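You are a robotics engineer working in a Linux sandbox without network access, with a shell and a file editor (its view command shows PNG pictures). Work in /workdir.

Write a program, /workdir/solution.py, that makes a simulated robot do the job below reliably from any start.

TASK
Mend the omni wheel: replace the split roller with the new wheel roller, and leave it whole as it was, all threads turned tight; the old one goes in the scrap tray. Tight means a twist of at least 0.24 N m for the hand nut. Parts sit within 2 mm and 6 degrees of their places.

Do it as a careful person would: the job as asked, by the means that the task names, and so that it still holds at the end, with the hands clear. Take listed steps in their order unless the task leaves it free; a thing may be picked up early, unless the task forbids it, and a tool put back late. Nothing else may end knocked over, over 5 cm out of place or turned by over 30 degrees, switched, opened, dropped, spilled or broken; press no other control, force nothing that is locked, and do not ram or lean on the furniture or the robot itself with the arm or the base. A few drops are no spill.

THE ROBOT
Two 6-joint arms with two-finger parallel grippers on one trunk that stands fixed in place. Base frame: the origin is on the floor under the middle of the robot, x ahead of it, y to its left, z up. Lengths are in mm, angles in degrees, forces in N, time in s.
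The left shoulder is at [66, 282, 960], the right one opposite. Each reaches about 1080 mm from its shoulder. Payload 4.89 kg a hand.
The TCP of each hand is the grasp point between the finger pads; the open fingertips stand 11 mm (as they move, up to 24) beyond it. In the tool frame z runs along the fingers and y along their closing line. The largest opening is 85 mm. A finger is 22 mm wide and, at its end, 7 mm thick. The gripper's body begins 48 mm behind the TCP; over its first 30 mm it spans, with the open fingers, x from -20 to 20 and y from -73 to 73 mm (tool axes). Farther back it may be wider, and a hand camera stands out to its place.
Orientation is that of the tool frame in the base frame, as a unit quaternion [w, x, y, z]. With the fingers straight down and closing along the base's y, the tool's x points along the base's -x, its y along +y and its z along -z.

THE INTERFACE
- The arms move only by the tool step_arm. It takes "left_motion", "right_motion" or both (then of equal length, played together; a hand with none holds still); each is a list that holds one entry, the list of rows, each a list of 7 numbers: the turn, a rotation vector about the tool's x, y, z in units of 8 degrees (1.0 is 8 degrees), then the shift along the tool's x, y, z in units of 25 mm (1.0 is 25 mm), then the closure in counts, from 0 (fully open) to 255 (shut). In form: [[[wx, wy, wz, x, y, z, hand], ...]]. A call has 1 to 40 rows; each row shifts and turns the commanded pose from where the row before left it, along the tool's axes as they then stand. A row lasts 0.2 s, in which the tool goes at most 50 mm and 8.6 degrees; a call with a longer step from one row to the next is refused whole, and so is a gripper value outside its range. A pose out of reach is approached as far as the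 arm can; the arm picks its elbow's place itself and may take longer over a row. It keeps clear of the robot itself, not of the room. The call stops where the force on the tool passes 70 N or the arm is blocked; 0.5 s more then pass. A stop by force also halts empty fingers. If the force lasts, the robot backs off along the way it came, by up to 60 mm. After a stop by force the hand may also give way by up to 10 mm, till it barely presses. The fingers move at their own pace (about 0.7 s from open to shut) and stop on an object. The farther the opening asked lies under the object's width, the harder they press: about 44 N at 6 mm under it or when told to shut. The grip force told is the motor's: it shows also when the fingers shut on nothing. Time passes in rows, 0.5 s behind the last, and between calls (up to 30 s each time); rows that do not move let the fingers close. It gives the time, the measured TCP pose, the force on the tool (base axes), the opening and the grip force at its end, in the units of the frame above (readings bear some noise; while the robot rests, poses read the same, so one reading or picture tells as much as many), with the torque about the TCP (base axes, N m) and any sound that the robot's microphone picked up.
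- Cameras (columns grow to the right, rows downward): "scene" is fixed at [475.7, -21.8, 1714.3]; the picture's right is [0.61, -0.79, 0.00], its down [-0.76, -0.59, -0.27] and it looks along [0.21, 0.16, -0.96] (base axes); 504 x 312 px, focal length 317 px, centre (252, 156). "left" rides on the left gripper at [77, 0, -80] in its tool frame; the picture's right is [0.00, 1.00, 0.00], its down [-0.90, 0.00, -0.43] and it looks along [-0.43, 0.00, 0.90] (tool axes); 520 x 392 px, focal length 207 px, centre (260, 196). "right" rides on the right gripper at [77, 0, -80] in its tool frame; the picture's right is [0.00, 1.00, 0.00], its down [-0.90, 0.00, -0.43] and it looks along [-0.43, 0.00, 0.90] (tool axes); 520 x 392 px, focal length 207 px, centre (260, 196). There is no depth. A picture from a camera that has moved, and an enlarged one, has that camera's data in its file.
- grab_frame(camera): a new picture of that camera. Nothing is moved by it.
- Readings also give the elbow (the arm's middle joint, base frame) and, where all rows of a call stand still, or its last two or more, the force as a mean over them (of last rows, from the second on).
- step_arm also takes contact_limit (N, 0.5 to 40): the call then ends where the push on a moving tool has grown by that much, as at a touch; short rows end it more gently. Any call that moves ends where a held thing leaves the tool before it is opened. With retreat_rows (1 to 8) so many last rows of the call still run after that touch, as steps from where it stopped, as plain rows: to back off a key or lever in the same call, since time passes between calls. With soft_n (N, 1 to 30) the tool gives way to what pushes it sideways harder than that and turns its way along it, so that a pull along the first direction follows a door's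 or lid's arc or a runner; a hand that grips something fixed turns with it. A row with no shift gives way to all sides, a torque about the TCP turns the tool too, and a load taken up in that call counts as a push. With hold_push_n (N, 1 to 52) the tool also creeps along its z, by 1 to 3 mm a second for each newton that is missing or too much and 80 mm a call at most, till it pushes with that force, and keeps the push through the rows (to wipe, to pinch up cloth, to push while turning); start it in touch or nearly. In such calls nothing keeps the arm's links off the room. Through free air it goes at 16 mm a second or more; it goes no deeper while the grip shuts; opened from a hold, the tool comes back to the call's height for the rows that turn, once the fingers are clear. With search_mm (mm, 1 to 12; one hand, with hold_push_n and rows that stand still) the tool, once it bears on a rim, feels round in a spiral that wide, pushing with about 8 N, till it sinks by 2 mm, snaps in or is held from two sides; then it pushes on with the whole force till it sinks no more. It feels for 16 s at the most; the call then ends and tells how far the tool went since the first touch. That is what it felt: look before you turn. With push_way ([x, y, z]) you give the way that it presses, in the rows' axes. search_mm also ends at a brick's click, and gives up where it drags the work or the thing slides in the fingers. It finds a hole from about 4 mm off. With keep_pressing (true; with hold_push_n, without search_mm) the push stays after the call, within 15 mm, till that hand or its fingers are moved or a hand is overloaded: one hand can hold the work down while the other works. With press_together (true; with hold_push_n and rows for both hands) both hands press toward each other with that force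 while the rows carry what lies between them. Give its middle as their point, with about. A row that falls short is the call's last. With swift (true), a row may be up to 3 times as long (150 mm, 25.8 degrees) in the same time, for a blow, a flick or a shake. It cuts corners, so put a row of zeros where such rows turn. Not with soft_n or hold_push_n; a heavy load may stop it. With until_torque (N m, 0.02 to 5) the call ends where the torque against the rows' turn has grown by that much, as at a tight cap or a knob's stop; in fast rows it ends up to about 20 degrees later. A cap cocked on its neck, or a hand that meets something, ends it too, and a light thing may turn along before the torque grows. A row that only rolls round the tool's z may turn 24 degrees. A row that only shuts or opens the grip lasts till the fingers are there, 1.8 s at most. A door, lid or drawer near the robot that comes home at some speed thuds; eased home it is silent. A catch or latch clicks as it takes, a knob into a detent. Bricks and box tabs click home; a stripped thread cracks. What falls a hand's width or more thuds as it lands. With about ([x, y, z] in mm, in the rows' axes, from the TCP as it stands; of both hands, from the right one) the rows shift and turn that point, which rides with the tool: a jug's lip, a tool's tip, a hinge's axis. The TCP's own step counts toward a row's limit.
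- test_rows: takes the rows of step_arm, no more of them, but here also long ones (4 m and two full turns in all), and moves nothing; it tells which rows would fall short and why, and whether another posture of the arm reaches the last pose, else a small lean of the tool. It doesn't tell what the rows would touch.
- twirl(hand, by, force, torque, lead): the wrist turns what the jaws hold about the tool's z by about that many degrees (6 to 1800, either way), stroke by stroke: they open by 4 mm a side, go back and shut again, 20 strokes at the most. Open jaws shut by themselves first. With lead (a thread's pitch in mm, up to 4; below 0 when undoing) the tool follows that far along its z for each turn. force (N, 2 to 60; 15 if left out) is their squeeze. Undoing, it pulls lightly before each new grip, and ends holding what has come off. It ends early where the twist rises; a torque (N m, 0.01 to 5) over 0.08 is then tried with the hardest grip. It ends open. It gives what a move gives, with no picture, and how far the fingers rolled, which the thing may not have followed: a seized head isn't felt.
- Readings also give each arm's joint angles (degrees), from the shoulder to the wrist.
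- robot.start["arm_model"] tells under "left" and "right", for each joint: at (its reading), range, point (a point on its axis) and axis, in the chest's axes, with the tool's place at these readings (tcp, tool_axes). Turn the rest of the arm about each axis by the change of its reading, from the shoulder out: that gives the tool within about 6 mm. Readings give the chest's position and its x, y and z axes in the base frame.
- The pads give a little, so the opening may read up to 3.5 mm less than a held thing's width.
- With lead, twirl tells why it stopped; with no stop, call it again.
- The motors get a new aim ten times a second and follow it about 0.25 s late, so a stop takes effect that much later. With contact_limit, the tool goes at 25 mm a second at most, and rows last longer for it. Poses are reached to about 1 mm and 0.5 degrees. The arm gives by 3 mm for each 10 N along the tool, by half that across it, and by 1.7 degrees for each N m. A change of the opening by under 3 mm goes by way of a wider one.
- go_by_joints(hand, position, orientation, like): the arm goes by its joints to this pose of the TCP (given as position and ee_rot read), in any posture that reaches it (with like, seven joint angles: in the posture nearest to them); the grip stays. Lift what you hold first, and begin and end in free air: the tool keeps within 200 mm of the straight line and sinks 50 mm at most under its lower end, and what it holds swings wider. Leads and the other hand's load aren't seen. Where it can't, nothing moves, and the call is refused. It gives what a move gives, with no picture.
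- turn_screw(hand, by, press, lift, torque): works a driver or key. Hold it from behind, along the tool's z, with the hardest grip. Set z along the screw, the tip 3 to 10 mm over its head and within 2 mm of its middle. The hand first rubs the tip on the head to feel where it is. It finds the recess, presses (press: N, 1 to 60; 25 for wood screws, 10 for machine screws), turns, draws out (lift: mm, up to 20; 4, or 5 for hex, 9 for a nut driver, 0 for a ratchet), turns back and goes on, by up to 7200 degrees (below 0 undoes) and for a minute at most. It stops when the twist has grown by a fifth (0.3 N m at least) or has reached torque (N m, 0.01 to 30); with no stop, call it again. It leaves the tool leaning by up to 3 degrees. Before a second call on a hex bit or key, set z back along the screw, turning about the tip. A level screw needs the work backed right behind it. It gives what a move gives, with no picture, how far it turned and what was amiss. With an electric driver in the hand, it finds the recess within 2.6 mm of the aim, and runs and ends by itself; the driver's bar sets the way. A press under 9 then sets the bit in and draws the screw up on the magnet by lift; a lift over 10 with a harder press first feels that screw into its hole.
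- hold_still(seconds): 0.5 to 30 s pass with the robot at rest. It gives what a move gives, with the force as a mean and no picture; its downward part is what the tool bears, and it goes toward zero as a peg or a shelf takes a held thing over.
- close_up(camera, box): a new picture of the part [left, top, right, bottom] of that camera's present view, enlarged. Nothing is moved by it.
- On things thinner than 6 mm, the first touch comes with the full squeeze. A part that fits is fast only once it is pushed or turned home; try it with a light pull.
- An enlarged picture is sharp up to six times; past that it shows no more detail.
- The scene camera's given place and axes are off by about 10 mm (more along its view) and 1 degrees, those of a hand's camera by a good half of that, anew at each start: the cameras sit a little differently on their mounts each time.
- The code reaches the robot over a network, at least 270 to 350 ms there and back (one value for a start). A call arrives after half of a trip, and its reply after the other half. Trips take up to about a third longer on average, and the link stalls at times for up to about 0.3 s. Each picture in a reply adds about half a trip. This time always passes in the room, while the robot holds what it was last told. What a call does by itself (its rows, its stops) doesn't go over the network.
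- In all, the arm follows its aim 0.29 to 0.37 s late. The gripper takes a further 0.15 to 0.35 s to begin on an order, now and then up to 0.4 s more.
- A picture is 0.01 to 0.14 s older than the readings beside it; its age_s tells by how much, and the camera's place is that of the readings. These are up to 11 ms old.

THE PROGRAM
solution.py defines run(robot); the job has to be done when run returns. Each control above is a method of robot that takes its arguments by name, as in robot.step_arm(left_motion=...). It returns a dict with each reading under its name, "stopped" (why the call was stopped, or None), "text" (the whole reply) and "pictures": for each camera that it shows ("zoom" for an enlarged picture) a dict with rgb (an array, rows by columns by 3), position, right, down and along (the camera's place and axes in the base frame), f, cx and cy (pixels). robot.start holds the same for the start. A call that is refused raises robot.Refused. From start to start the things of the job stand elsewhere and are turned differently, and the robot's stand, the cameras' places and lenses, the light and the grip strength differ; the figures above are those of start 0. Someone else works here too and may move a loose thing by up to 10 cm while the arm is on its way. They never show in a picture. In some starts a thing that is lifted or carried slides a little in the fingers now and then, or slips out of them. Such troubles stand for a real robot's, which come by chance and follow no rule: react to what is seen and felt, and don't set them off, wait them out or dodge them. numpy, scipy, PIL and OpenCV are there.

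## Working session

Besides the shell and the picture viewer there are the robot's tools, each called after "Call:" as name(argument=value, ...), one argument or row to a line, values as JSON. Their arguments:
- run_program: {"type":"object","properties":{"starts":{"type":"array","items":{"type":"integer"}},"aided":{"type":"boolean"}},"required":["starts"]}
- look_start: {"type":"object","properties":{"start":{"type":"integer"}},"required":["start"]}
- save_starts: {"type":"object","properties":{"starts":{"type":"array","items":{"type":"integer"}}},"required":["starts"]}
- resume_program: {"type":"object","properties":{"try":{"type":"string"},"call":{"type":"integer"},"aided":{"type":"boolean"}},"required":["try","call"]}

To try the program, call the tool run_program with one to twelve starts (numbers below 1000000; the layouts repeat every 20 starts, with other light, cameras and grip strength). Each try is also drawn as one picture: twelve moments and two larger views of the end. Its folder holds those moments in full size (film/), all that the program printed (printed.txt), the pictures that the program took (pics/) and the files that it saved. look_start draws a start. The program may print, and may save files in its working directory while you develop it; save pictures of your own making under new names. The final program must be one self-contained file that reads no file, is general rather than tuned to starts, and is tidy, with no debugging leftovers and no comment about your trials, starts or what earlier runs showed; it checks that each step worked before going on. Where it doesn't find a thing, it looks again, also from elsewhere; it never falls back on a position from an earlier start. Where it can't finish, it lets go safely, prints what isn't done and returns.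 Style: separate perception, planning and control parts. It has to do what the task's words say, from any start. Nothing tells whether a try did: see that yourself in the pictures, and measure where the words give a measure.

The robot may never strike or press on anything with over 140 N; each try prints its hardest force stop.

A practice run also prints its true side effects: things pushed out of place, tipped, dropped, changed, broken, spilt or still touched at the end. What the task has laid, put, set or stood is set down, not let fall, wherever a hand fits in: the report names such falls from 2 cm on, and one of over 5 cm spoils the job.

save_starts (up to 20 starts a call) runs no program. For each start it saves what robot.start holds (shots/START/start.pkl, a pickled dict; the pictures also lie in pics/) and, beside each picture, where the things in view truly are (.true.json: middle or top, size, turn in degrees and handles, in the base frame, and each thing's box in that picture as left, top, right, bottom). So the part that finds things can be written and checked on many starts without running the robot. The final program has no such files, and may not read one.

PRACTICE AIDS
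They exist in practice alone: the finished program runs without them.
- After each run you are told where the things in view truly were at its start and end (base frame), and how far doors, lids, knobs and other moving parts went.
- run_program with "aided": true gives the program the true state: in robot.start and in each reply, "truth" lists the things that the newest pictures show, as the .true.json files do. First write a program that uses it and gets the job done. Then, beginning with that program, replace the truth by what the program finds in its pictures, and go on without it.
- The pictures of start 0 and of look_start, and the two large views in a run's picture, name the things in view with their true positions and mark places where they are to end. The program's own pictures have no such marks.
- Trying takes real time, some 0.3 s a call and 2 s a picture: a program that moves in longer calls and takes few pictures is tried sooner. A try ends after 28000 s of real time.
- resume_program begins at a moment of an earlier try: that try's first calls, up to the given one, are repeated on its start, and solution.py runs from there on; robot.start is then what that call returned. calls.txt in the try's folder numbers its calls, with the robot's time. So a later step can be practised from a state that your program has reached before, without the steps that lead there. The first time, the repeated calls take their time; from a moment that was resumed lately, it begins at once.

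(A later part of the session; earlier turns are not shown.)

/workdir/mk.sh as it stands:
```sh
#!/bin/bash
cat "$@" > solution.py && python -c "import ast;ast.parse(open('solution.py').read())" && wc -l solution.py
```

```bash
cd /workdir && head -c 29000 src/50_job.py
```

```text
# =============================================================================
# The job
# =============================================================================

HOVER = 42.0             # the tool looks at a part from this far over its grasp
STROKE = 300.0           # the nut's turn with each grip
TIGHT = 0.38             # the twist aimed for, well over the 0.24 N m asked
TRIES = 4


class Job:
    """The steps of the repair, with what is known of the bench."""

    def __init__(self, robot):
        self.robot = robot
        self.hands = [Hand(robot, "left"), Hand(robot, "right")]
        self.eyes = {hand: Eye(hand) for hand in self.hands}
        self.hand, self.helper = self.hands
        self.hub = None          # its x axis passes through the split roller's bay
        self.where = {}          # each thing's pose as last known
        self.held = None         # the pose of the worker's load in its tool frame
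        self.holding_down = False

    def steps(self):
        return [("find the wheel, the new roller and the tray", self.survey),
                *((f"take off the {part.name}", partial(self.lay_aside, part)) for part in STACK),
                ("put the split roller in the scrap tray", partial(self.shift, OLD_ROLLER, self.scrap)),
                ("fit the new roller", partial(self.shift, NEW_ROLLER, self.fit_roller)),
                ("put back the cover", partial(self.shift, COVER, self.fit_on_square)),
                ("put back the sprocket", partial(self.shift, SPROCKET, self.fit_on_square)),
                ("screw the hand nut tight", partial(self.shift, NUT, self.fit_nut)),
                ("push on the hub cap", partial(self.shift, CAP, self.fit_cap)),
                ("check the wheel and the tray", self.final_check)]

    @property
    def eye(self):
        return self.eyes[self.hand]

    @property
    def bench_z(self):
        return self.hub.p[2] - HUB_HEIGHT

    def seat(self, part):
        return self.hub @ part.seat

    def on_wheel(self, part):
        return flat_distance(self.where[part].p, self.seat(part).p) < 6

    # --- looking -------------------------------------------------------------

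    def wheel_sightings(self):
        """Likely places of the wheel: from the first pictures, then from other viewpoints."""
        def scene(reply):
            view = View(reply["pictures"]["scene"])
            return view.balance(view.bench_colour())

        def likely(views):
            found = sorted((spot_wheel(view, USUAL_BENCH_Z) for view in views), key=lambda item: -item[0])
            return [point for score, point in found if score > 0.55]

        yield from likely([scene(self.robot.start)])
        yield from likely([eye.look() for eye in self.eyes.values()])
        for hand, other in zip(self.hands, self.hands[::-1]):
            for x, y in ((500, 300), (700, 150), (500, 0)):
                other.move(parking_pose(other))
                hand.move(tool_at([x, y * hand.sign, HIGH_Z], 0))
                yield from likely([self.eyes[hand].look(), scene(self.robot.grab_frame(camera="scene"))])

    def find_wheel(self):
        for hand in self.hands:
            hand.move(hand.pose.no_lower_than(HIGH_Z))
        for point in self.wheel_sightings():
            self.hand, self.helper = self.hands if point[1] > -150 else self.hands[::-1]
            self.helper.move(parking_pose(self.helper))
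            self.hand.move(viewpoint(self.hand, point, 150, 10, 0, 440))
            self.eye.look()
            pose, share = measure_wheel(self.eye.look(point, 135), point, (-40, -20, 0, 20, 40))
            if share > 0.5:
                return pose
        raise Failure("the wheel is nowhere to be seen")

    def survey(self):
        """Find the wheel, learn the camera's mount from views all round it, find the split roller."""
        self.hub = self.find_wheel()
        for _ in range(2):
            views, poses = [], []
            for station in WHEEL_TOUR:
                self.hand.move(viewpoint(self.hand, self.hub.p + 25 * UP, *station))
                view = self.eye.look(self.hub.p, 100)
                pose, share = measure_wheel(view, self.hub.p, (-12, 0, 12))
                if share > 0.5:
                    views.append(view)
                    poses.append(pose)
            if len(views) < 5:
                continue
            _, self.hub, _ = calibrate([self.eye.correct(view) for view in views], poses)
            error, hub, share = calibrate([self.eye.correct(view) for view in views], poses, self.feel_height())
            greens = green_shares(views, hub)
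            if share > 0.6 and np.min(greens) < 0.3 and np.sort(greens)[1] > 0.5:
                self.eye.mount_error = error
                self.hub = hub @ Pose.level([0, 0, 0], 45 * np.argmin(greens))
                self.where = {part: self.seat(part) for part in (*STACK, OLD_ROLLER)}
                for part in (NEW_ROLLER, TRAY):
                    self.where[part] = self.search(part, self.hub.p)
                return
        raise Failure("the wheel and its split roller can't be made out")

    def feel_height(self):
        """The hub's height, by a touch of the fingertips on the cap."""
        self.hand.set_opening(4)
        touch = tool_at(self.hub.p + (CAP_TOP + fingertip(4)) * UP, self.hand.yaw)
        self.travel(touch.shifted(12 * UP))
        short = self.lower(touch, 3)
        if abs(short) > 6:
            raise Failure("the hub cap is not where it was seen")
        return self.hub.p[2] + short

    def overlook(self, point):
        """Two whole pictures from high over a point of the bench, taken from opposite sides."""
        swings = sorted((-90, 90), key=lambda swing: abs(
            self.hand.easy_yaw(point) + self.hand.sign * swing - self.hand.yaw))
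        views = []
        for swing in swings:
            self.travel(viewpoint(self.hand, at_height(point, self.bench_z), swing, 10, 0, 470))
            views.append(self.eye.look())
        return views

    def pick_out(self, views, part, near):
        """The part's rough pose on the bench if the views show it, else None."""
        height = CRADLE_HEIGHT if part is NEW_ROLLER else part.underside
        shunned = [(self.hub.p, HUB.radius + 8)] + [(pose.p, other.radius) for other, pose in self.where.items()
                                                    if other.colour == part.colour and other is not part]
        score, pose = match_part(views, part, at_height(near, self.bench_z + height), 330, 2.5,
                                 shunned, "bench")
        yaw = nearest(pose.yaw, self.where.get(part, pose).yaw, part.period)
        return Pose.level(pose.p, yaw) if score > 0.35 else None

    def search(self, part, near):
        """Seek a thing on the bench, from over the place where it should be and then all round."""
        around = [self.hub.p + 160 * heading(angle) for angle in (180, 90, 270, 0)]
        for point in (near, self.hub.p, *around):
            pose = self.pick_out(self.overlook(point), part, point)
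            if pose:
                return pose
        raise Failure(f"the {part.name} is nowhere to be seen")

    def locate(self, part):
        """Hover over a part that lies loose and measure it; follow it if it has been moved."""
        for _ in range(6):
            guess = self.where[part]
            self.travel(grasp_pose(self.hand, part, guess).shifted(HOVER * UP))
            pose = measure_part(self.eye.look(guess.p, part.radius + 28), part, guess, 22)
            self.where[part] = pose or self.search(part, guess.p)
            if pose and flat_distance(pose.p, guess.p) < 6 and abs(nearest(pose.yaw - guess.yaw, 0)) < 15:
                return
        raise Failure(f"the {part.name} can't be made out")

    def measure_hub(self, view):
        rim = COVER if self.on_wheel(COVER) else HUB
        pose, share = fit_pose(view, rim, self.hub, reaches=(4.0, 2.0, 1.0, 0.5))
        if share > 0.35:
            self.hub = Pose.level(at_height(pose.p, self.hub.p[2]), pose.yaw)
        return share > 0.35

    def look_at_wheel(self, swings=(0, 90, -90)):
        """A view from over the wheel, which also renews the hub's pose."""
        for swing in swings:
            self.travel(viewpoint(self.hand, self.hub.p + 25 * UP, swing, 0, 0, 185))
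            view = self.eye.look(self.hub.p + 5 * UP, 88)
            if self.measure_hub(view):
                return view
        raise Failure("the wheel is not on its stand as it was")

    def find_in_wheel(self, part):
        """The part's pose if it is on the shaft or, for a roller, in the bay; else None."""
        if part.shape is not BARREL:
            poses = (measure_on_shaft(self.look_at_wheel((swing, swing + 20)), part, self.seat(part))
                     for swing in (0, 90))
            return next(filter(None, poses), None)
        to_bay = self.hand.sign * nearest(self.hub.yaw + 180 - self.hand.easy_yaw(self.hub.p), 0)
        view = self.look_at_wheel((np.clip(to_bay, -150, 150), 0))
        score, pose = match_part([view], part, self.seat(part).p, 10, 1.0)
        if score < 0.35:
            return None
        return measure_part(view, part, self.seat(part), 10) if part is NEW_ROLLER else self.seat(part)

    def free_spot(self, part):
        """A place for the part on the bench as it now is, with room left for those to follow."""
        views = self.overlook(self.hub.p)
        for thing in (NEW_ROLLER, TRAY):
            self.where[thing] = self.pick_out(views, thing, self.hub.p) or self.where[thing]
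        things = [(self.hub.p, HUB.radius)] + [
            (pose.p, CRADLE_RADIUS if thing is NEW_ROLLER else thing.radius) for thing, pose in self.where.items()]
        waiting = [other for other in STACK if other is part or self.on_wheel(other)]
        return choose_spots(views, self.hand, at_height(self.hub.p, self.bench_z), things, waiting)[part]

    # --- taking --------------------------------------------------------------

    def travel(self, target):
        """Go up, across and down. A load is carried low unless it has to pass over the shaft."""
        start = self.hand.pose
        low = self.hand.load and passing_distance(start.p, target.p, self.hub.p) > 55
        level = self.hub.p[2] + (60 if low else 108)
        if flat_distance(start.p, target.p) < 8:
            level = min(level, start.p[2])
        self.hand.move(start.no_lower_than(level), target.no_lower_than(level), target)

    def shift(self, part, put):
        """Take a part and put it in its next place; after a mishap find it and begin again."""
        for _ in range(TRIES):
            try:
                self.take(part)
                put(part)
                return
            except Mishap as mishap:
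                print(f"{mishap}; looking for it")
                self.recover(part)
        raise Failure(f"the {part.name} keeps getting away")

    def recover(self, part):
        """Open the hand and see where the part has got to."""
        last = self.hand.pose @ self.held if self.held else self.where[part]
        self.held = None
        self.hand.set_opening(part.opening)
        self.hand.rest(2)
        self.let_wheel_go()
        self.where[part] = Pose.level(at_height(last.p, self.bench_z + part.underside), last.yaw)
        self.where[part] = self.find_in_wheel(part) or self.search(part, last.p)

    def take(self, part):
        self.hand.set_opening(part.opening)
        if not self.on_wheel(part):
            self.locate(part)
            self.grasp(part, grasp_pose(self.hand, part, self.where[part]))
            return self.hand.creep(12, 6)
        pose = self.find_in_wheel(part)
        if pose is None:
            raise Mishap(f"the {part.name} is not in the wheel")
        self.where[part] = pose
        if part is CAP:
            self.pull_cap()
        elif part is NUT:
            self.unscrew_nut()
        else:
            self.grasp(part, grasp_pose(self.hand, part, pose))
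        self.lift_clear(part)

    def grasp(self, part, pose):
        self.travel(pose.shifted(HOVER * UP))
        if self.hand.feel_to(pose.shifted(UP)) and self.hand.pose.p[2] > pose.p[2] + 3:
            raise Mishap(f"something is in the way of the {part.name}")
        self.hand.settle(pose)
        self.hand.grip(part)
        self.held = self.hand.pose.inverse() @ self.where[part]

    def clearance(self, part):
        """How far over its seat a part is clear of the wheel."""
        return 28.0 if part.shape is BARREL else SHAFT_LENGTH + 7 - part.seat.p[2]

    def height_over(self, pose):
        return (self.hand.pose @ self.held).p[2] - pose.p[2]

    def lift_clear(self, part):
        """Draw a part up out of the wheel; if the wheel comes along, let both down again."""
        start = self.hand.pose
        for step in (3, 70, 70):
            missing = self.clearance(part) - self.height_over(self.seat(part))
            if missing > 0:
                self.hand.creep(min(missing, step), 6)
            if self.hand.force[2] < -2.6:
                self.lower(start, 3)
                self.let_go(part)
                raise Mishap(f"the {part.name} sticks to the wheel")

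    def comes_away(self):
        """Pull too weakly to lift the wheel; tells whether the gripped part follows."""
        self.hand.press(1, 3)
        before = self.hand.pose.p[2]
        self.hand.creep(5, 2)
        return self.hand.pose.p[2] > before + 3.5 and self.hand.force[2] > -2.3

    def hold_wheel_down(self):
        helper, pose = self.helper, hold_down_pose(self.helper, self.hub)
        back = -heading(helper.yaw_at(pose))
        self.travel(tool_at(at_height(self.hub.p, 1000), bearing(back)))
        helper.set_opening(HOLD_DOWN_WIDTH)
        self.holding_down = True
        helper.move(pose.shifted(170 * back + 230 * UP), pose.shifted(45 * back + 85 * UP),
                    pose.shifted(14 * UP))
        helper.settle(pose.shifted(8 * UP))
        helper.creep(-10, 4)
        helper.press(18, 5, keep_pressing=True)
        if helper.force[2] < 12 or abs(helper.pose.p[2] - pose.p[2]) > 4:
            raise Mishap("the helping hand is not on the cover")
        return bearing(back)

    def let_wheel_go(self):
        if self.holding_down:
            pose = hold_down_pose(self.helper, self.hub)
            back = -heading(self.helper.yaw_at(pose))
            self.hand.move(self.hand.pose.no_lower_than(self.hub.p[2] + 125))
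            self.helper.move(pose.shifted(16 * UP), pose.shifted(90 * back + 45 * UP),
                             pose.shifted(200 * back + 250 * UP), parking_pose(self.helper))
            self.holding_down = False

    def pull_cap(self):
        self.grasp(CAP, tool_at(self.where[CAP].p + CAP.grip * UP, self.hold_wheel_down()))
        for newtons in (14, 18, 20):
            self.hand.press(newtons, 6, way=UP)
            if self.height_over(self.seat(CAP)) > 9:
                return self.let_wheel_go()
        raise Failure("the hub cap won't come off")

    def regrip_nut(self, end):
        """Take the nut anew with the wrist at one end (1 or -1) of its range."""
        hand, nut = self.hand, self.where[NUT]
        yaw = nearest(nut.yaw + NUT.period / 2, hand.easy_yaw(nut.p) + end * STROKE / 2, NUT.period)
        if hand.load:
            hand.release(NUT.opening)
        hand.roll(yaw - hand.yaw, 23)
        hand.settle(tool_at(nut.p + NUT.grip * UP, yaw))
        hand.grip(NUT)
        self.held = hand.pose.inverse() @ Pose.level(nut.p, hand.yaw - NUT.period / 2)

    def turn_nut(self, degrees, rate, **options):
        """Turn it and follow it along the thread; gives how far it rose."""
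        before = self.hand.pose.p[2]
        self.hand.roll(degrees, rate, **options)
        rose = self.hand.pose.p[2] - before
        height = np.clip(self.where[NUT].p[2] + rose - self.seat(NUT).p[2], 0, THREAD_LENGTH + 2)
        self.where[NUT] = Pose.level(self.seat(NUT).p + height * UP, self.hand.yaw - NUT.period / 2)
        return rose

    def unscrew_nut(self):
        over = grasp_pose(self.hand, NUT, self.where[NUT])
        self.travel(over.shifted(HOVER * UP))
        self.hand.feel_to(over)
        for _ in range(14):
            self.regrip_nut(-1)
            rose = self.turn_nut(STROKE, 22, hold_push_n=2)
            if (rose < 0.7 or self.height_over(self.seat(NUT)) > THREAD_LENGTH) and self.comes_away():
                return
        raise Failure("the hand nut won't come off")

    # --- putting -------------------------------------------------------------

    def bring(self, part, target, clear):
        """Carry the part to clear over the target, see how it sits in the fingers, and give the
        tool pose that puts it there."""
        hand = self.hand
        for _ in range(3):
            self.travel((target @ self.held.inverse()).shifted(clear * UP))
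            expected = hand.pose @ self.held
            seen = measure_held(self.eye.look(expected.p + part.waist * UP, part.radius + 14), part, expected)
            self.held = hand.pose.inverse() @ seen
            if np.linalg.norm(seen.p - expected.p) < 2.5 and (expected.inverse() @ seen).tilt < 3:
                break
        return target @ self.held.inverse()

    def lower(self, goal, newtons):
        """Let the load down to the goal until it bears; gives how far short of it that was."""
        for _ in range(3):
            self.hand.creep(min(goal.p[2] - self.hand.pose.p[2], 0) - 2, newtons, goal)
            if self.hand.force[2] > 0.4 * newtons or self.hand.pose.p[2] < goal.p[2] - 8:
                break
        return self.hand.pose.p[2] - goal.p[2]

    def let_go(self, part):
        pose = self.hand.pose @ self.held
        self.hand.release(part.opening)
        self.where[part], self.held = Pose.level(pose.p, pose.yaw), None

    def carried_pose(self, point):
        """The level pose that the load has at this point when the wrist is at ease."""
        return Pose.level(point, (tool_at(point, self.hand.easy_yaw(point)) @ self.held).yaw)

    def lay_aside(self, part):
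        self.shift(part, partial(self.set_down, self.free_spot(part)))

    def set_down(self, spot, part):
        target = self.carried_pose(spot + part.underside * UP)
        if self.lower(self.bring(part, target, 22), 4) > 5:
            self.hand.creep(25, 6)
            return self.set_down(self.free_spot(part), part)
        self.let_go(part)
        self.where[part] = Pose.level(at_height(self.where[part].p, target.p[2]), self.where[part].yaw)
        self.locate(part)

    def tray_view(self):
        """A view of the tray, which also renews its pose."""
        for _ in range(4):
            tray = self.where[TRAY]
            self.travel(viewpoint(self.hand, tray.p + 15 * UP, 0, -15, 0, 200))
            view = self.eye.look(tray.p, 130)
            score, pose = match_part([view], TRAY, tray.p, 60, 2.0)
            self.where[TRAY] = pose if score > 0.5 else self.search(TRAY, tray.p)
            if score > 0.5 and flat_distance(pose.p, tray.p) < 25:
                return view
        raise Failure("the scrap tray can't be made out")

    def scrap_in_tray(self):
        view = self.tray_view()
        floor = self.where[TRAY].p + (TRAY_FLOOR + OLD_ROLLER.underside) * UP
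        return match_part([view], OLD_ROLLER, floor, 45, 1.0)[0] > 0.25

    def scrap(self, part):
        self.tray_view()
        tray = self.where[TRAY]
        point = tray.p + (TRAY_FLOOR + part.underside) * UP
        yaw = nearest(tray.yaw + 90, self.carried_pose(point).yaw, 180)
        if self.lower(self.bring(part, Pose.level(point, yaw), 30), 4) > 8:
            self.hand.creep(20, 6)
            return self.scrap(part)
        self.let_go(part)
        if not self.scrap_in_tray():
            raise Mishap("the split roller is not in the tray")

    def fit_roller(self, part):
        """Lower it into the forks; where its barrel or pins meet them, try a little to the side."""
        misses = {"along": iter((1, -1, 2, -2, 3, -3)), "across": iter((0.8, -0.8, 1.6, -1.6))}
        offset = {"along": 0, "across": 0}

        def seat():
            yaw = nearest(self.seat(part).yaw, self.carried_pose(self.seat(part).p).yaw, 180)
            return Pose.level(self.seat(part).outer([offset["along"], offset["across"], 0]), yaw)

        while None not in offset.values():
            self.bring(part, seat(), self.clearance(part))
            self.measure_hub(self.eye.look(self.hub.outer([25, 0, 0]), 75))
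            short = self.lower(seat() @ self.held.inverse(), 2.5)
            if short < 2.5:
                return self.confirm(part)
            way = "along" if short > 8 else "across"
            offset[way] = next(misses[way], None)
            self.lift_clear(part)
        raise Failure("the new roller won't go into its forks")

    def slide_on(self, part, seat, allowed):
        """Lower a part over the shaft; tells whether it sank to within allowed of its seat."""
        goal = self.bring(part, seat, self.clearance(part))
        if self.lower(goal, 6) > allowed:
            self.hand.rest(10, hold_push_n=8, search_mm=3)
        if self.height_over(seat) > allowed:
            self.lift_clear(part)
            return False
        return True

    def fit_on_square(self, part):
        """The cover or the sprocket. It goes back turned as it was; failing that, a step further."""
        for yaw in (0, 0, *np.arange(part.period, 90, part.period)):
            yaw = nearest(self.hub.yaw + yaw, self.carried_pose(self.hub.p).yaw, 90)
            if self.slide_on(part, Pose.level(self.seat(part).p, yaw), 2.5):
                return self.confirm(part)
        raise Failure(f"the {part.name} won't go on the shaft")

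    def fit_nut(self, part):
        if not any(self.slide_on(part, self.carried_pose(self.seat(part).p), THREAD_LENGTH + 3)
                   for _ in range(TRIES)):
            raise Failure("the hand nut won't go on the shaft")
        nut = self.hand.pose @ self.held
        self.where[NUT] = Pose.level(at_height(self.hub.p, nut.p[2]), nut.yaw)
        for _ in range(14):
            self.regrip_nut(1)
            self.turn_nut(-STROKE, 12, hold_push_n=4, until_torque=0.15)
            if self.hand.stopped and self.tighten():
                return self.confirm(part)
        self.let_go(part)
        raise Mishap("the hand nut doesn't take the thread")

    def tighten(self):
        """Turn on in small steps; tells whether the nut is tight, not just turning stiffly."""
        hand, tight_readings = self.hand, 0
        for step in range(25):
            if hand.yaw < hand.easy_yaw(hand.pose.p) - 168 or (step > 8 and hand.twist < 0.1):
                return False
            self.turn_nut(-2.5, 1.5)
            if hand.twist > 0.25 and self.where[NUT].p[2] > self.seat(NUT).p[2] + 4.5:
                self.let_go(NUT)
                raise Mishap("the hand nut jams on the thread")
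            tight_readings += hand.twist > TIGHT
            if tight_readings == 2:
                return True
        return False

    def fit_cap(self, part):
        seat = self.seat(part)
        for _ in range(TRIES):
            self.lower(self.bring(part, self.carried_pose(seat.p), self.clearance(part)), 4)
            for newtons in (20, 28):
                self.hand.press(newtons, 8)
                if self.hand.heard_snap:
                    break
            if self.hand.heard_snap or (self.height_over(seat) < 2 and not self.comes_away()):
                return self.confirm(part)
            self.lift_clear(part)
        raise Failure("the hub cap won't snap on")

    def confirm(self, part):
        """Let go of a part just fitted and see that it sits in its place."""
        self.let_go(part)
        pose = self.find_in_wheel(part)
        if pose is None or np.linalg.norm(pose.p - self.seat(part).p) > 2.2:
            raise Mishap(f"the {part.name} doesn't sit right")
        self.where[part] = pose

    def final_check(self):
        views = [self.look_at_wheel((swing, swing + 20)) for swing in (0, 90, -90)]
        if np.min(green_shares(views, self.hub)) < 0.4:
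            raise Failure("a roller is missing from the wheel")
        if not self.scrap_in_tray():
            self.shift(OLD_ROLLER, self.scrap)

    def withdraw(self):
        """Let whatever is still held down until it bears, and take both hands away."""
        def let_down():
            if self.hand.load:
                self.lower(tool_at(at_height(self.hand.pose.p, self.bench_z + 20), self.hand.yaw), 4)
                self.hand.release(self.hand.load.opening)

        def rise():
            self.hand.move(self.hand.pose.no_lower_than(HIGH_Z), parking_pose(self.hand))

        for action in (let_down, self.let_wheel_go, rise):
            try:
                action()
            except (Failure, Mishap, self.robot.Refused) as trouble:
                print(f"while withdrawing: {trouble}")


def run(robot):
    job = Job(robot)
    to_do = job.steps()
    try:
        while to_do:
            to_do[0][1]()
            print(f"done: {to_do.pop(0)[0]}")
    except (Failure, Mishap, robot.Refused) as trouble:
        print(f"stopped because {trouble}")
        print("not done: " + "; ".join(name for name, _ in to_do))
    job.withdraw()
```

```bash
cd /workdir && tail -c +29001 src/50_job.py; cat x_dbg.py; cat b.sh; cat ed.py
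```

```text
# ---------------------------------------------------------------- debug layer
import pickle, traceback, functools, time as _time
np.set_printoptions(suppress=True, precision=2, linewidth=220)
DBG = dict(t=0.0, n=0, depth=0, truth={}, job=None, log=None, look=0)
TRUE_NAME = {"hub cap": "hub cap", "hand nut": "hand nut", "sprocket": "drive sprocket", "cover": "wheel cover",
             "split roller": "split roller", "hub": "wheel hub"}
def L(*a):
    if DBG['log'] is None: DBG['log'] = open('log.txt', 'w')
    print(f"{DBG['n']:4d} {DBG['t']:6.1f} " + '  ' * DBG['depth'] + ' '.join(str(x) for x in a), file=DBG['log'], flush=True)
def fmt(x):
    if isinstance(x, Pose): return f"<{x.p.round(2)} y{x.yaw:.1f} t{min(x.tilt,180-x.tilt):.1f}>"
    if isinstance(x, Part): return x.name
    if isinstance(x, View): return f"view{getattr(x,'n','')}"
    if isinstance(x, (tuple, list)): return '(' + ', '.join(fmt(y) for y in x[:8]) + ')'
    if isinstance(x, (float, np.floating)): return f"{x:.2f}"
    if isinstance(x, np.ndarray): return str(x.round(2))
    if isinstance(x, (Hand, Job, Eye)): return ''
    if isinstance(x, partial): return x.func.__name__
    if callable(x): return getattr(x, '__name__', '?')
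    if isinstance(x, dict): return '{' + ', '.join(f'{fmt(k)}: {fmt(v)}' for k, v in x.items()) + '}'
    return str(x)
class Proxy:
    def __init__(s, r): s.r = r; s.start = r.start; s.Refused = r.Refused
    def __getattr__(s, name):
        f = getattr(s.r, name)
        def call(**k):
            DBG['n'] += 1
            try: o = f(**k)
            except s.r.Refused as e:
                L('REFUSED', name, e); raise
            DBG['t'] = o.get('time', DBG['t'])
            if o.get('truth'): DBG['truth'] = o['truth']
            if name == 'step_arm':
                side = 'left' if 'left_motion' in k else 'right'
                rows = k[side + '_motion'][0]
                opts = {a: (np.round(b, 1).tolist() if a == 'push_way' else b) for a, b in k.items() if not a.endswith('motion')}
                extra = [l[:150] for l in o['text'].split('\n') if not l.startswith(('left_', 'right_', 'chest', 'time', 'right joints', 'left joints')) and l.strip()]
                w, x, y, z = o[side + '_ee_rot']; R = Rotation.from_quat([x, y, z, w]).as_matrix()
                L(f". {side[0]}{len(rows)} g{rows[-1][6]:.0f} {opts if opts else ''} p={np.array(o[side+'_position'])} y{bearing(R[:,1])-90:.1f} F={np.array(o[side+'_ft_force'])} Tz={o[side+'_ft_torque'][2]} w={o[side+'_width']}",
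                  *(['STOP'] if o['stopped'] else []), *extra)
            return o
        return call
def traced(f, label, before=True):
    @functools.wraps(f)
    def g(*a, **k):
        args = ' '.join(x for x in map(fmt, a) if x)
        if before: L('>', label, args)
        DBG['depth'] += 1; c = _time.process_time()
        try: r = f(*a, **k)
        except (Failure, Mishap) as e:
            DBG['depth'] -= 1; L('!!', label, type(e).__name__, e); raise
        DBG['depth'] -= 1
        if r is not None or not before: L('<', label, '' if before else args, '=>', fmt(r), f'[{_time.process_time()-c:.1f}s]' if not before else '')
        return r
    return g
import inspect
for _n, _f in list(vars(Job).items()):
    if inspect.isfunction(_f) and not inspect.isgeneratorfunction(_f) and _n not in ('__init__', 'seat', 'on_wheel', 'steps', 'travel', 'clearance', 'height_over', 'carried_pose'):
        setattr(Job, _n, traced(_f, _n))
for _n in ('match_part', 'measure_part', 'measure_held', 'measure_on_shaft', 'spot_wheel', 'measure_wheel', 'calibrate', 'green_shares', 'choose_spots'):
    globals()[_n] = traced(globals()[_n], _n, False)
_look = Eye.look
def look(self, *a, **k):
    v = _look(self, *a, **k); DBG['look'] += 1; v.n = DBG['look']
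    d = dict(vars(v)); d['rgb'] = np.clip(v.rgb, 0, 255).astype(np.uint8); d['truth'] = DBG['truth']
    for key in ('told', 'camera', 'tool'): d[key] = (d[key].p, d[key].R)
    pickle.dump(d, open(f"v{v.n:03d}.pkl", 'wb'))
    tr = ''
    if a and DBG['truth']:
        near = sorted((t for t in DBG['truth'] if 'centre' in t), key=lambda t: np.linalg.norm(np.array(t['centre']) - a[0]))[:1]
        tr = ' '.join(f"TRUE {t['name']} {t['centre']} y{t['yaw']} t{t.get('tilt')}" for t in near)
    load = self.hand.load
    if load and DBG['truth']:
        near = min((t for t in DBG['truth'] if 'centre' in t), key=lambda t: np.linalg.norm(np.array(t['centre']) - self.hand.pose.outer([0, 0, 21])))
        tr = f"HELD {near['name']} intool {self.hand.pose.inner(near['centre']).round(1)} y{near['yaw']} t{near.get('tilt')}"
    L('@ view', v.n, *map(fmt, a), tr)
    return v
Eye.look = look
_run = run
def run(robot):
    try: _run(Proxy(robot))
    except Exception:
        L(traceback.format_exc()); print(traceback.format_exc()[-600:])
    print('sim time', DBG['t'], 'calls', DBG['n'], 'looks', DBG['look'])
#!/bin/bash
# b.sh [dbg files]
./mk.sh src/[0-9]*.py "$@"
import re
def sub(f,a,b):
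    s=open(f).read(); assert s.count(a)==1,(f,a,s.count(a)); open(f,'w').write(s.replace(a,b))
def func(f,name,text):
    """replace a def (any indent) by text"""
    s=open(f).read(); m=list(re.finditer(rf'^( *)def {name}\(',s,re.M)); assert len(m)==1,(name,len(m)); m=m[0]
    ind=len(m[1]); lines=s[m.start():].split('\n'); k=1
    while k<len(lines) and (not lines[k].strip() or len(lines[k])-len(lines[k].lstrip())>ind): k+=1
    while not lines[k-1].strip(): k-=1
    open(f,'w').write(s[:m.start()]+text.strip('\n')+'\n'+'\n'.join(lines[k:]))
G,P,V,PL,H,J=('src/'+n+'.py' for n in('00_head','10_parts','20_vision','30_plan','40_hand','50_job'))
```

```bash
cd /workdir; cat ev.py lg.py vw.py t_lib.py; ls runs; ls runs | tail -14 | head -3; ls runs/020* | head -30
```

```text
# ev.py runprefix : one compact line of events per start
import sys,re,glob,numpy as np
NOM={'hub cap':19.0,'hand nut':19.5,'drive sprocket':22.0,'wheel cover':23.5,'split roller':21.5,'wheel roller':21.5}
for d in sorted(glob.glob(f'runs/{sys.argv[1]}_start*'),key=lambda s:int(s.split('start')[1])):
    out=[]; part=''; last=''; twist=[]
    for l in open(d+'/log.txt'):
        m=re.match(r'\s*(\d+)\s+([\d.]+) (.*)',l)
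        if not m: out.append(l.strip()[:120]); continue
        n,s=m[1],m[3].strip()
        k=re.search(r'HELD (.*) intool \[(.*)\] y\S+ t(\S+)',s)
        if k:
            p=np.array(k[2].split(),float); t=float(k[3]) if 'roller' not in k[1] else 0
            if abs(p[0])>1.8 or abs(p[2]-NOM.get(k[1],0))>1.6 or t>2: out.append(f'{n}:SLID {k[1]} {p} t{k[3]}')
        k=re.search(r'measure_held \S+ (.*) <\[(.*?)\] y\S+ t(\S+)> => <\[(.*?)\] y\S+ t(\S+)>',s)
        if k:
            dd=np.array(k[4].split(),float)-np.array(k[2].split(),float)
            if np.linalg.norm(dd)>1.8 or float(k[5])>2: out.append(f'{n}:seen {k[1]} d{dd.round(1)} t{k[5]}')
        if s.startswith('> bring'): part=s[8:].split(' <')[0]
        if s.startswith('> fit_') or s.startswith('> set_down') or s.startswith('> scrap '): last=s.split()[1]
        k=re.match(r'< lower\s+=> (\S+)',s)
        if k and part:
            v=float(k[1]); e={'fit_nut':10.3,'fit_cap':1.2}.get(last,0)
            if abs(v-e)>1.2: out.append(f'{n}:short {part} {v}')
        if s.startswith('!!'):
            msg=s.split(' ',3)[3][:70]
            if not(out and out[-1].endswith(msg)): out.append(f'{n}:!!{s.split()[1]} {msg}')
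        if s.startswith('< measure_part') and s.split('=>')[1].strip().startswith('None'): out.append(f"{n}:notseen {s.split(' <')[0].split(' ',3)[3]}")
        if 'search_mm' in s: out.append(f'{n}:spiral')
        if 'REFUSED' in s: out.append(f'{n}:{s[:100]}')
        k=re.search(r'heard: ([a-z ,]+)',s)
        if k and k[1].strip().split()[0] not in('pop','snap'): out.append(f'{n}:heard {k[1][:20]}')
        k=re.search(r'Tz=(\S+)',s)
        if k: twist.append(float(k[1]))
    print(d.split('_')[1],f'T={max(twist):.2f}',' | '.join(out))
import sys,re
# lg.py run_dir from to [level]   level 0: only events, 1: no settle rows, 2: all
d=sys.argv[1]; a,b=int(sys.argv[2]),int(sys.argv[3]); lev=int(sys.argv[4]) if len(sys.argv)>4 else 1
for l in open(f'runs/{d}/log.txt'):
    m=re.match(r'\s*(\d+)\s+([\d.]+) (.*)',l)
    if not m: print(l.rstrip()[:200]); continue
    n=int(m[1]); s=m[3].strip()
    if not a<=n<=b: continue
    if lev<2:
        if re.match(r'[<>] (overlook|pick_out|measure_hub|look_at_wheel|regrip_nut|free_spot|let_go|choose_spots|grasp|lift_clear|take|tray_view)',s) or s.startswith('< bring') or s.startswith(('> turn_nut','> lower')): continue
        if s.startswith('< match_part'): s=re.sub(r'\(\(\[.*\) bench','',s)
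        if s.startswith('.') and "'hold_push_n': 1}" in s and 'STOP' not in s and 'heard' not in s: continue
    if lev<1:
        if s.startswith('.') and 'STOP' not in s and 'heard' not in s: continue
        if s.startswith(('< match_part','< turn_nut','> bring','< measure_wheel')) or (s.startswith('@') and 'TRUE' not in s): continue
    s=re.sub(r", 'push_way': \[[^\]]*\]",'',s).replace("'hold_push_n': ",'push').replace("the commanded pose now lies on the row's line, as far along as the tool got",'')
    s=re.sub(r' +',' ',s); s=re.sub(r' \[\d+\.\ds\]','',s)
    print(n,m[2],s[:190])
# vw.py run cols scale n n n   (or run:n)
exec(open('t_lib.py').read())
run,cols,sc=sys.argv[1],int(sys.argv[2]),float(sys.argv[3])
save([draw(V(*(n.split(':') if ':' in n else (run,n))),[],sc,label=n) for n in sys.argv[4:]],cols)
import sys,pickle,time,glob,os,re
from PIL import Image
exec(''.join(open(f).read() for f in sorted(glob.glob('src/[0-3]*.py'))))
np.set_printoptions(suppress=True,precision=2,linewidth=200)
PARTS={p.name:p for p in (CAP,NUT,SPROCKET,COVER,NEW_ROLLER,OLD_ROLLER,HUB,TRAY)}
def load(f): return pickle.load(open(f,'rb'))
def V(run,n):
    d=load(f'runs/{run}/v{int(n):03d}.pkl'); v=View.__new__(View); v.__dict__.update(d); v.rgb=v.rgb.astype(np.float32)
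    for k in('told','camera','tool'): setattr(v,k,Pose(*d[k]))
    return v
def draw(view,items,sc=2,reach=.5,label=''):
    im=cv2.resize(np.clip(view.rgb,0,255).astype(np.uint8),None,fx=sc,fy=sc,interpolation=cv2.INTER_CUBIC)
    for part,pose in items:
        e=find_edges(view,part,pose,reach); ms=e.misses(view,pose)
        pts=part.shape.outline(pose.inner(view.camera.p))[0]; pts=pose.outer(pts); pts=pts[view.sees(pts)]
        for u in view.project(pts): cv2.circle(im,tuple(np.round((u+.5)*sc-.5).astype(int)),1,(0,0,255),-1)
        for u,m in zip(e.pixels,ms): cv2.circle(im,tuple(np.round((u+.5)*sc-.5).astype(int)),1,(0,255,255) if abs(m)<1 else (255,0,255),-1)
    cv2.putText(im,label,(4,14),0,.5,(255,255,0),1)
    return im
def save(ims,cols=2,f='v/a.png'):
    h=max(i.shape[0] for i in ims); w=max(i.shape[1] for i in ims)
    ims=[np.pad(i,((0,h-i.shape[0]),(0,w-i.shape[1]),(0,0))) for i in ims]
    while len(ims)%cols: ims.append(ims[0]*0)
    Image.fromarray(np.vstack([np.hstack(ims[i:i+cols]) for i in range(0,len(ims),cols)])).save(f)
def held_cases(run):
    for l in open(f'runs/{run}/log.txt'):
        m=re.search(r'measure_held view(\d+) ([a-z ]+?) <\[([^\]]*)\] y(\S+) t',l)
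        if m: yield int(m[1]),PARTS[m[2]],Pose.level([float(x) for x in m[3].split()],float(m[4]))
002_start1
003_start1
004_start1
005_start1
006_start1
007_start1
008_start1
009_start1
010_start1
011_start1
012_start0
012_start12
012_start13
012_start14
012_start17
012_start5
013_start4
014_start1
014_start4
015_start1
015_start4
016_start1
016_start4
017_start1
017_start2
017_start4
018_start1
018_start13
018_start6
019_start0
019_start10
019_start11
019_start12
019_start14
019_start2
019_start3
019_start4
019_start5
019_start7
019_start8
019_start9
020_start20
020_start22
020_start23
020_start24
020_start29
020_start30
020_start32
020_start35
020_start36
020_start37
020_start38
020_start39
019_start8
019_start9
020_start20
runs/020_start20:
calls.txt
film
film.png
log.txt
pics
printed.txt
solution.py
v001.pkl
v002.pkl
v003.pkl
v004.pkl
v005.pkl
v006.pkl
v007.pkl
v008.pkl
v009.pkl
v010.pkl

runs/020_start22:
calls.txt
film
film.png
log.txt
pics
printed.txt
solution.py
v001.pkl
v002.pkl
v003.pkl
```

```bash
cd /workdir && python ev.py 020; python lg.py 020_start36 20 70 1 | head -70
```

```text
start20 T=0.04 25:!!overlook the left arm can't reach [ 755.  -15. 1100.]
start22 T=0.44 214:short new roller 3.09
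start23 T=0.07 215:notseen cover | 218:!!overlook the left arm can't reach [ 692.  -38. 1101.]
start24 T=0.10 201:short new roller 4.0 | 207:short new roller 4.2 | 213:short new roller 6.29 | 217:seen new roller d[-0.7 -0.4 -0.9] t10.3 | 221:short new roller 10.94 | 227:short new roller 11.14 | 233:short new roller 5.04 | 239:short new roller 5.84 | 241:!!fit_roller the new roller won't go into its forks | 243:short new roller 17.0
start29 T=0.08 220:notseen sprocket | 221:!!overlook the left arm can't reach [ 785.  -28. 1101.]
start30 T=0.56 
start32 T=0.50 222:short cover 4.59 | 223:spiral
start35 T=0.53 
start36 T=0.04 43:!!hold_wheel_down the helping hand is not on the cover | 50:!!look_at_wheel the wheel is not on its stand as it was
start37 T=0.44 
start38 T=0.46 192:seen new roller d[0.5 0.1 0. ] t7.7 | 198:short new roller 2.62 | 204:short new roller 10.32 | 210:short new roller 10.52
start39 T=0.46 
20 36.8 @ view 9 [583.84 43.85 771.19] 100 TRUE wheel cover [580.0, 49.0, 776.0] y-135.0 t0
20 36.8 < measure_wheel view9 [583.84 43.85 771.19] (-12, 0, 12) => (<[586.94 52.55 768.83] y-0.5 t0.0>, 0.92)
20 36.8 < calibrate (view3, view4, view5, view6, view7, view8, view9) (<[583.2 42.37 770.66] y-0.4 t0.0>, <[582.31 42.6 770.3 ] y-0.4 t0.0>, <[572.93 46.51 770.38] y-0.4 t0.0>, <[575.72 53.61 772.2 
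20 36.8 > feel_height
21 41.4 . l8 g244 p=[582.8 49.2 868.7] y-143.8 F=[-1. 0.1 -0.1] Tz=-0.01 w=3.5
22 45.6 . l16 g244 {push3} p=[580.2 49.3 855.5] y-143.7 F=[-0.8 1.1 2.8] Tz=0.02 w=3.5
22 45.6 < lower => 0.11
22 45.6 < feel_height => 767.30
22 45.6 < calibrate (view3, view4, view5, view6, view7, view8, view9) (<[583.2 42.37 770.66] y-0.4 t0.0>, <[582.31 42.6 770.3 ] y-0.4 t0.0>, <[572.93 46.51 770.38] y-0.4 t0.0>, <[575.72 53.61 772.2 
22 45.6 < green_shares (view3, view4, view5, view6, view7, view8, view9) <[579.93 49.45 767.3 ] y0.0 t0.0> => [1. 1. 1. 1. 0. 0.96 1. 1. ]
22 45.6 > search new roller [579.93 49.45 767.3 ]
23 49.3 . l12 g244 p=[ 604.4 108.4 1098.7] y-113.7 F=[-0.2 -1.1 -1.2] Tz=0.01 w=3.5
24 49.3 @ view 10
25 56.5 . l28 g244 p=[ 555.4 -9.1 1101.2] y67.0 F=[ 0.2 -0.3 -0.8] Tz=0.01 w=3.5
26 56.5 @ view 11
26 56.5 < match_part (view10, view11) new roller [579.93 49.45 757.3 ] 330 2.50 => (0.83, <[618.63 243.15 757.3 ] y48.0 t0.0>)
26 56.5 < search => <[618.63 243.15 757.3 ] y48.0 t0.0>
26 56.5 > search scrap tray [579.93 49.45 767.3 ]
27 59.7 . l7 g244 p=[ 554.9 -9.8 1101.2] y66.5 F=[-0.4 0.4 -0.2] Tz=-0.01 w=3.5
28 59.7 @ view 12
29 66.9 . l28 g244 p=[ 605.8 107.4 1099.1] y-113.7 F=[ 0. -1.2 0.2] Tz=0.04 w=3.5
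30 66.9 @ view 13
30 66.9 < match_part (view12, view13) scrap tray [579.93 49.45 740.3 ] 330 2.50 => (0.86, <[ 506.86 -108.62 740.3 ] y108.0 t0.0>)
30 66.9 < search => <[ 506.86 -108.62 740.3 ] y108.0 t0.0>
30 66.9 > lay_aside hub cap
31 70.2 . l7 g244 p=[ 605.7 108.8 1101.1] y-113.6 F=[ 0. -0.2 -0.6] Tz=0.01 w=3.5
32 70.2 @ view 14
33 77.4 . l28 g244 p=[ 554.5 -8.8 1101. ] y66.4 F=[1.2 0.2 0.1] Tz=0.03 w=3.5
34 77.4 @ view 15
34 77.4 < match_part (view14, view15) new roller [579.93 49.45 757.3 ] 330 2.50 => (0.82, <[618.63 243.15 757.3 ] y48.0 t0.0>)
34 77.4 < match_part (view14, view15) scrap tray [579.93 49.45 740.3 ] 330 2.50 => (0.87, <[ 506.86 -108.62 740.3 ] y108.0 t0.0>)
34 77.4 > shift hub cap set_down
34 77.4 > find_in_wheel hub cap
35 84.2 . l18 g148 p=[578.1 47.9 880. ] y-23.3 F=[-0.3 -0.3 0.5] Tz=-0.01 w=35.4
36 84.2 @ view 16 [579.93 49.45 772.3 ] 88 TRUE wheel cover [580.0, 49.0, 776.0] y-135.0 t0
36 84.2 < measure_on_shaft view16 hub cap <[579.98 49.3 816.8 ] y-179.9 t0.0> => <[579.98 49.3 816.8 ] y178.4 t0.0>
36 84.2 < find_in_wheel => <[579.98 49.3 816.8 ] y178.4 t0.0>
36 84.2 > pull_cap
36 84.2 > hold_wheel_down
37 89.9 . l20 g148 p=[577.7 50.6 999.8] y-135.0 F=[ 0.4 0. -0.3] Tz=0.02 w=35.4
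38 94.7 . r19 g64 p=[572.1 41.9 807. ] y45.1 F=[-0.1 -0.4 0.2] Tz=-0.01 w=64.3
42 101.6 . r10 g64 {push4} p=[571.2 39.6 794.3] y44.9 F=[-0.1 -0.7 3.3] Tz=0.0 w=64.3
43 104.6 . r6 g64 {push18, 'keep_pressing': True} p=[571.6 40.6 790.2] y45.0 F=[0.2 3.5 7.1] Tz=-0.08 w=71.3
43 104.6 !! hold_wheel_down Mishap the helping hand is not on the cover
43 104.6 !! pull_cap Mishap the helping hand is not on the cover
43 104.6 !! take Mishap the helping hand is not on the cover
43 104.6 > recover hub cap
44 106.0 . l2 g148 p=[577.6 50.8 999.9] y-135.0 F=[ 0.2 -0.5 0.6] Tz=-0.01 w=35.4
44 106.0 > let_wheel_go
45 107.7 . l3 g148 p=[577.6 50.8 999.9] y-135.0 F=[ 0.2 -0.2 -0.1] Tz=-0.02 w=35.4
46 113.3 . r23 g64 p=[ 418.3 -399.7 1087.1] y-0.2 F=[ 0.7 0.2 -4.1] Tz=-0.01 w=70.7
46 113.3 > find_in_wheel hub cap
47 118.3 . l20 g148 p=[577.8 50.8 878.7] y-23.4 F=[-0.3 0.1 0.4] Tz=0.0 w=35.4
48 118.3 @ view 17 [579.98 49.3 772.3 ] 88 TRUE scrap tray [505.0, -107.0, 753.0] y111.0 t0
49 121.7 . l9 g148 p=[578.1 49.3 880. ] y-3.7 F=[-0.7 0. -0.3] Tz=0.01 w=35.4
50 121.7 @ view 18 [579.98 49.3 772.3 ] 88 TRUE scrap tray [505.0, -107.0, 753.0] y111.0 t0
50 121.7 !! look_at_wheel Failure the wheel is not on its stand as it was
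50 121.7 !! find_in_wheel Failure the wheel is not on its stand as it was
50 121.7 !! recover Failure the wheel is not on its stand as it was
50 121.7 !! shift Failure the wheel is not on its stand as it was
50 121.7 !! lay_aside Failure the wheel is not on its stand as it was
50 121.7 > withdraw
50 121.7 > let_wheel_go
51 126.7 . l17 g148 p=[ 419.4 401.5 1093.8] y0.0 F=[0.4 0.8 0.1] Tz=-0.03 w=35.4
```

```bash
cd /workdir && grep -n "fit_roller" runs/020_start24/log.txt | head -2; python - <<'E'
import re
for l in open('/workdir/runs/020_start24/log.txt'):
    if 'fit_roller' in l: print(l[:100])
E
```

```text
415: 190  462.3 > shift new roller fit_roller
428: 197  478.7   > fit_roller new roller
 190  462.3 > shift new roller fit_roller

 197  478.7   > fit_roller new roller

 241  597.5   !! fit_roller Failure the new roller won't go into its forks
```

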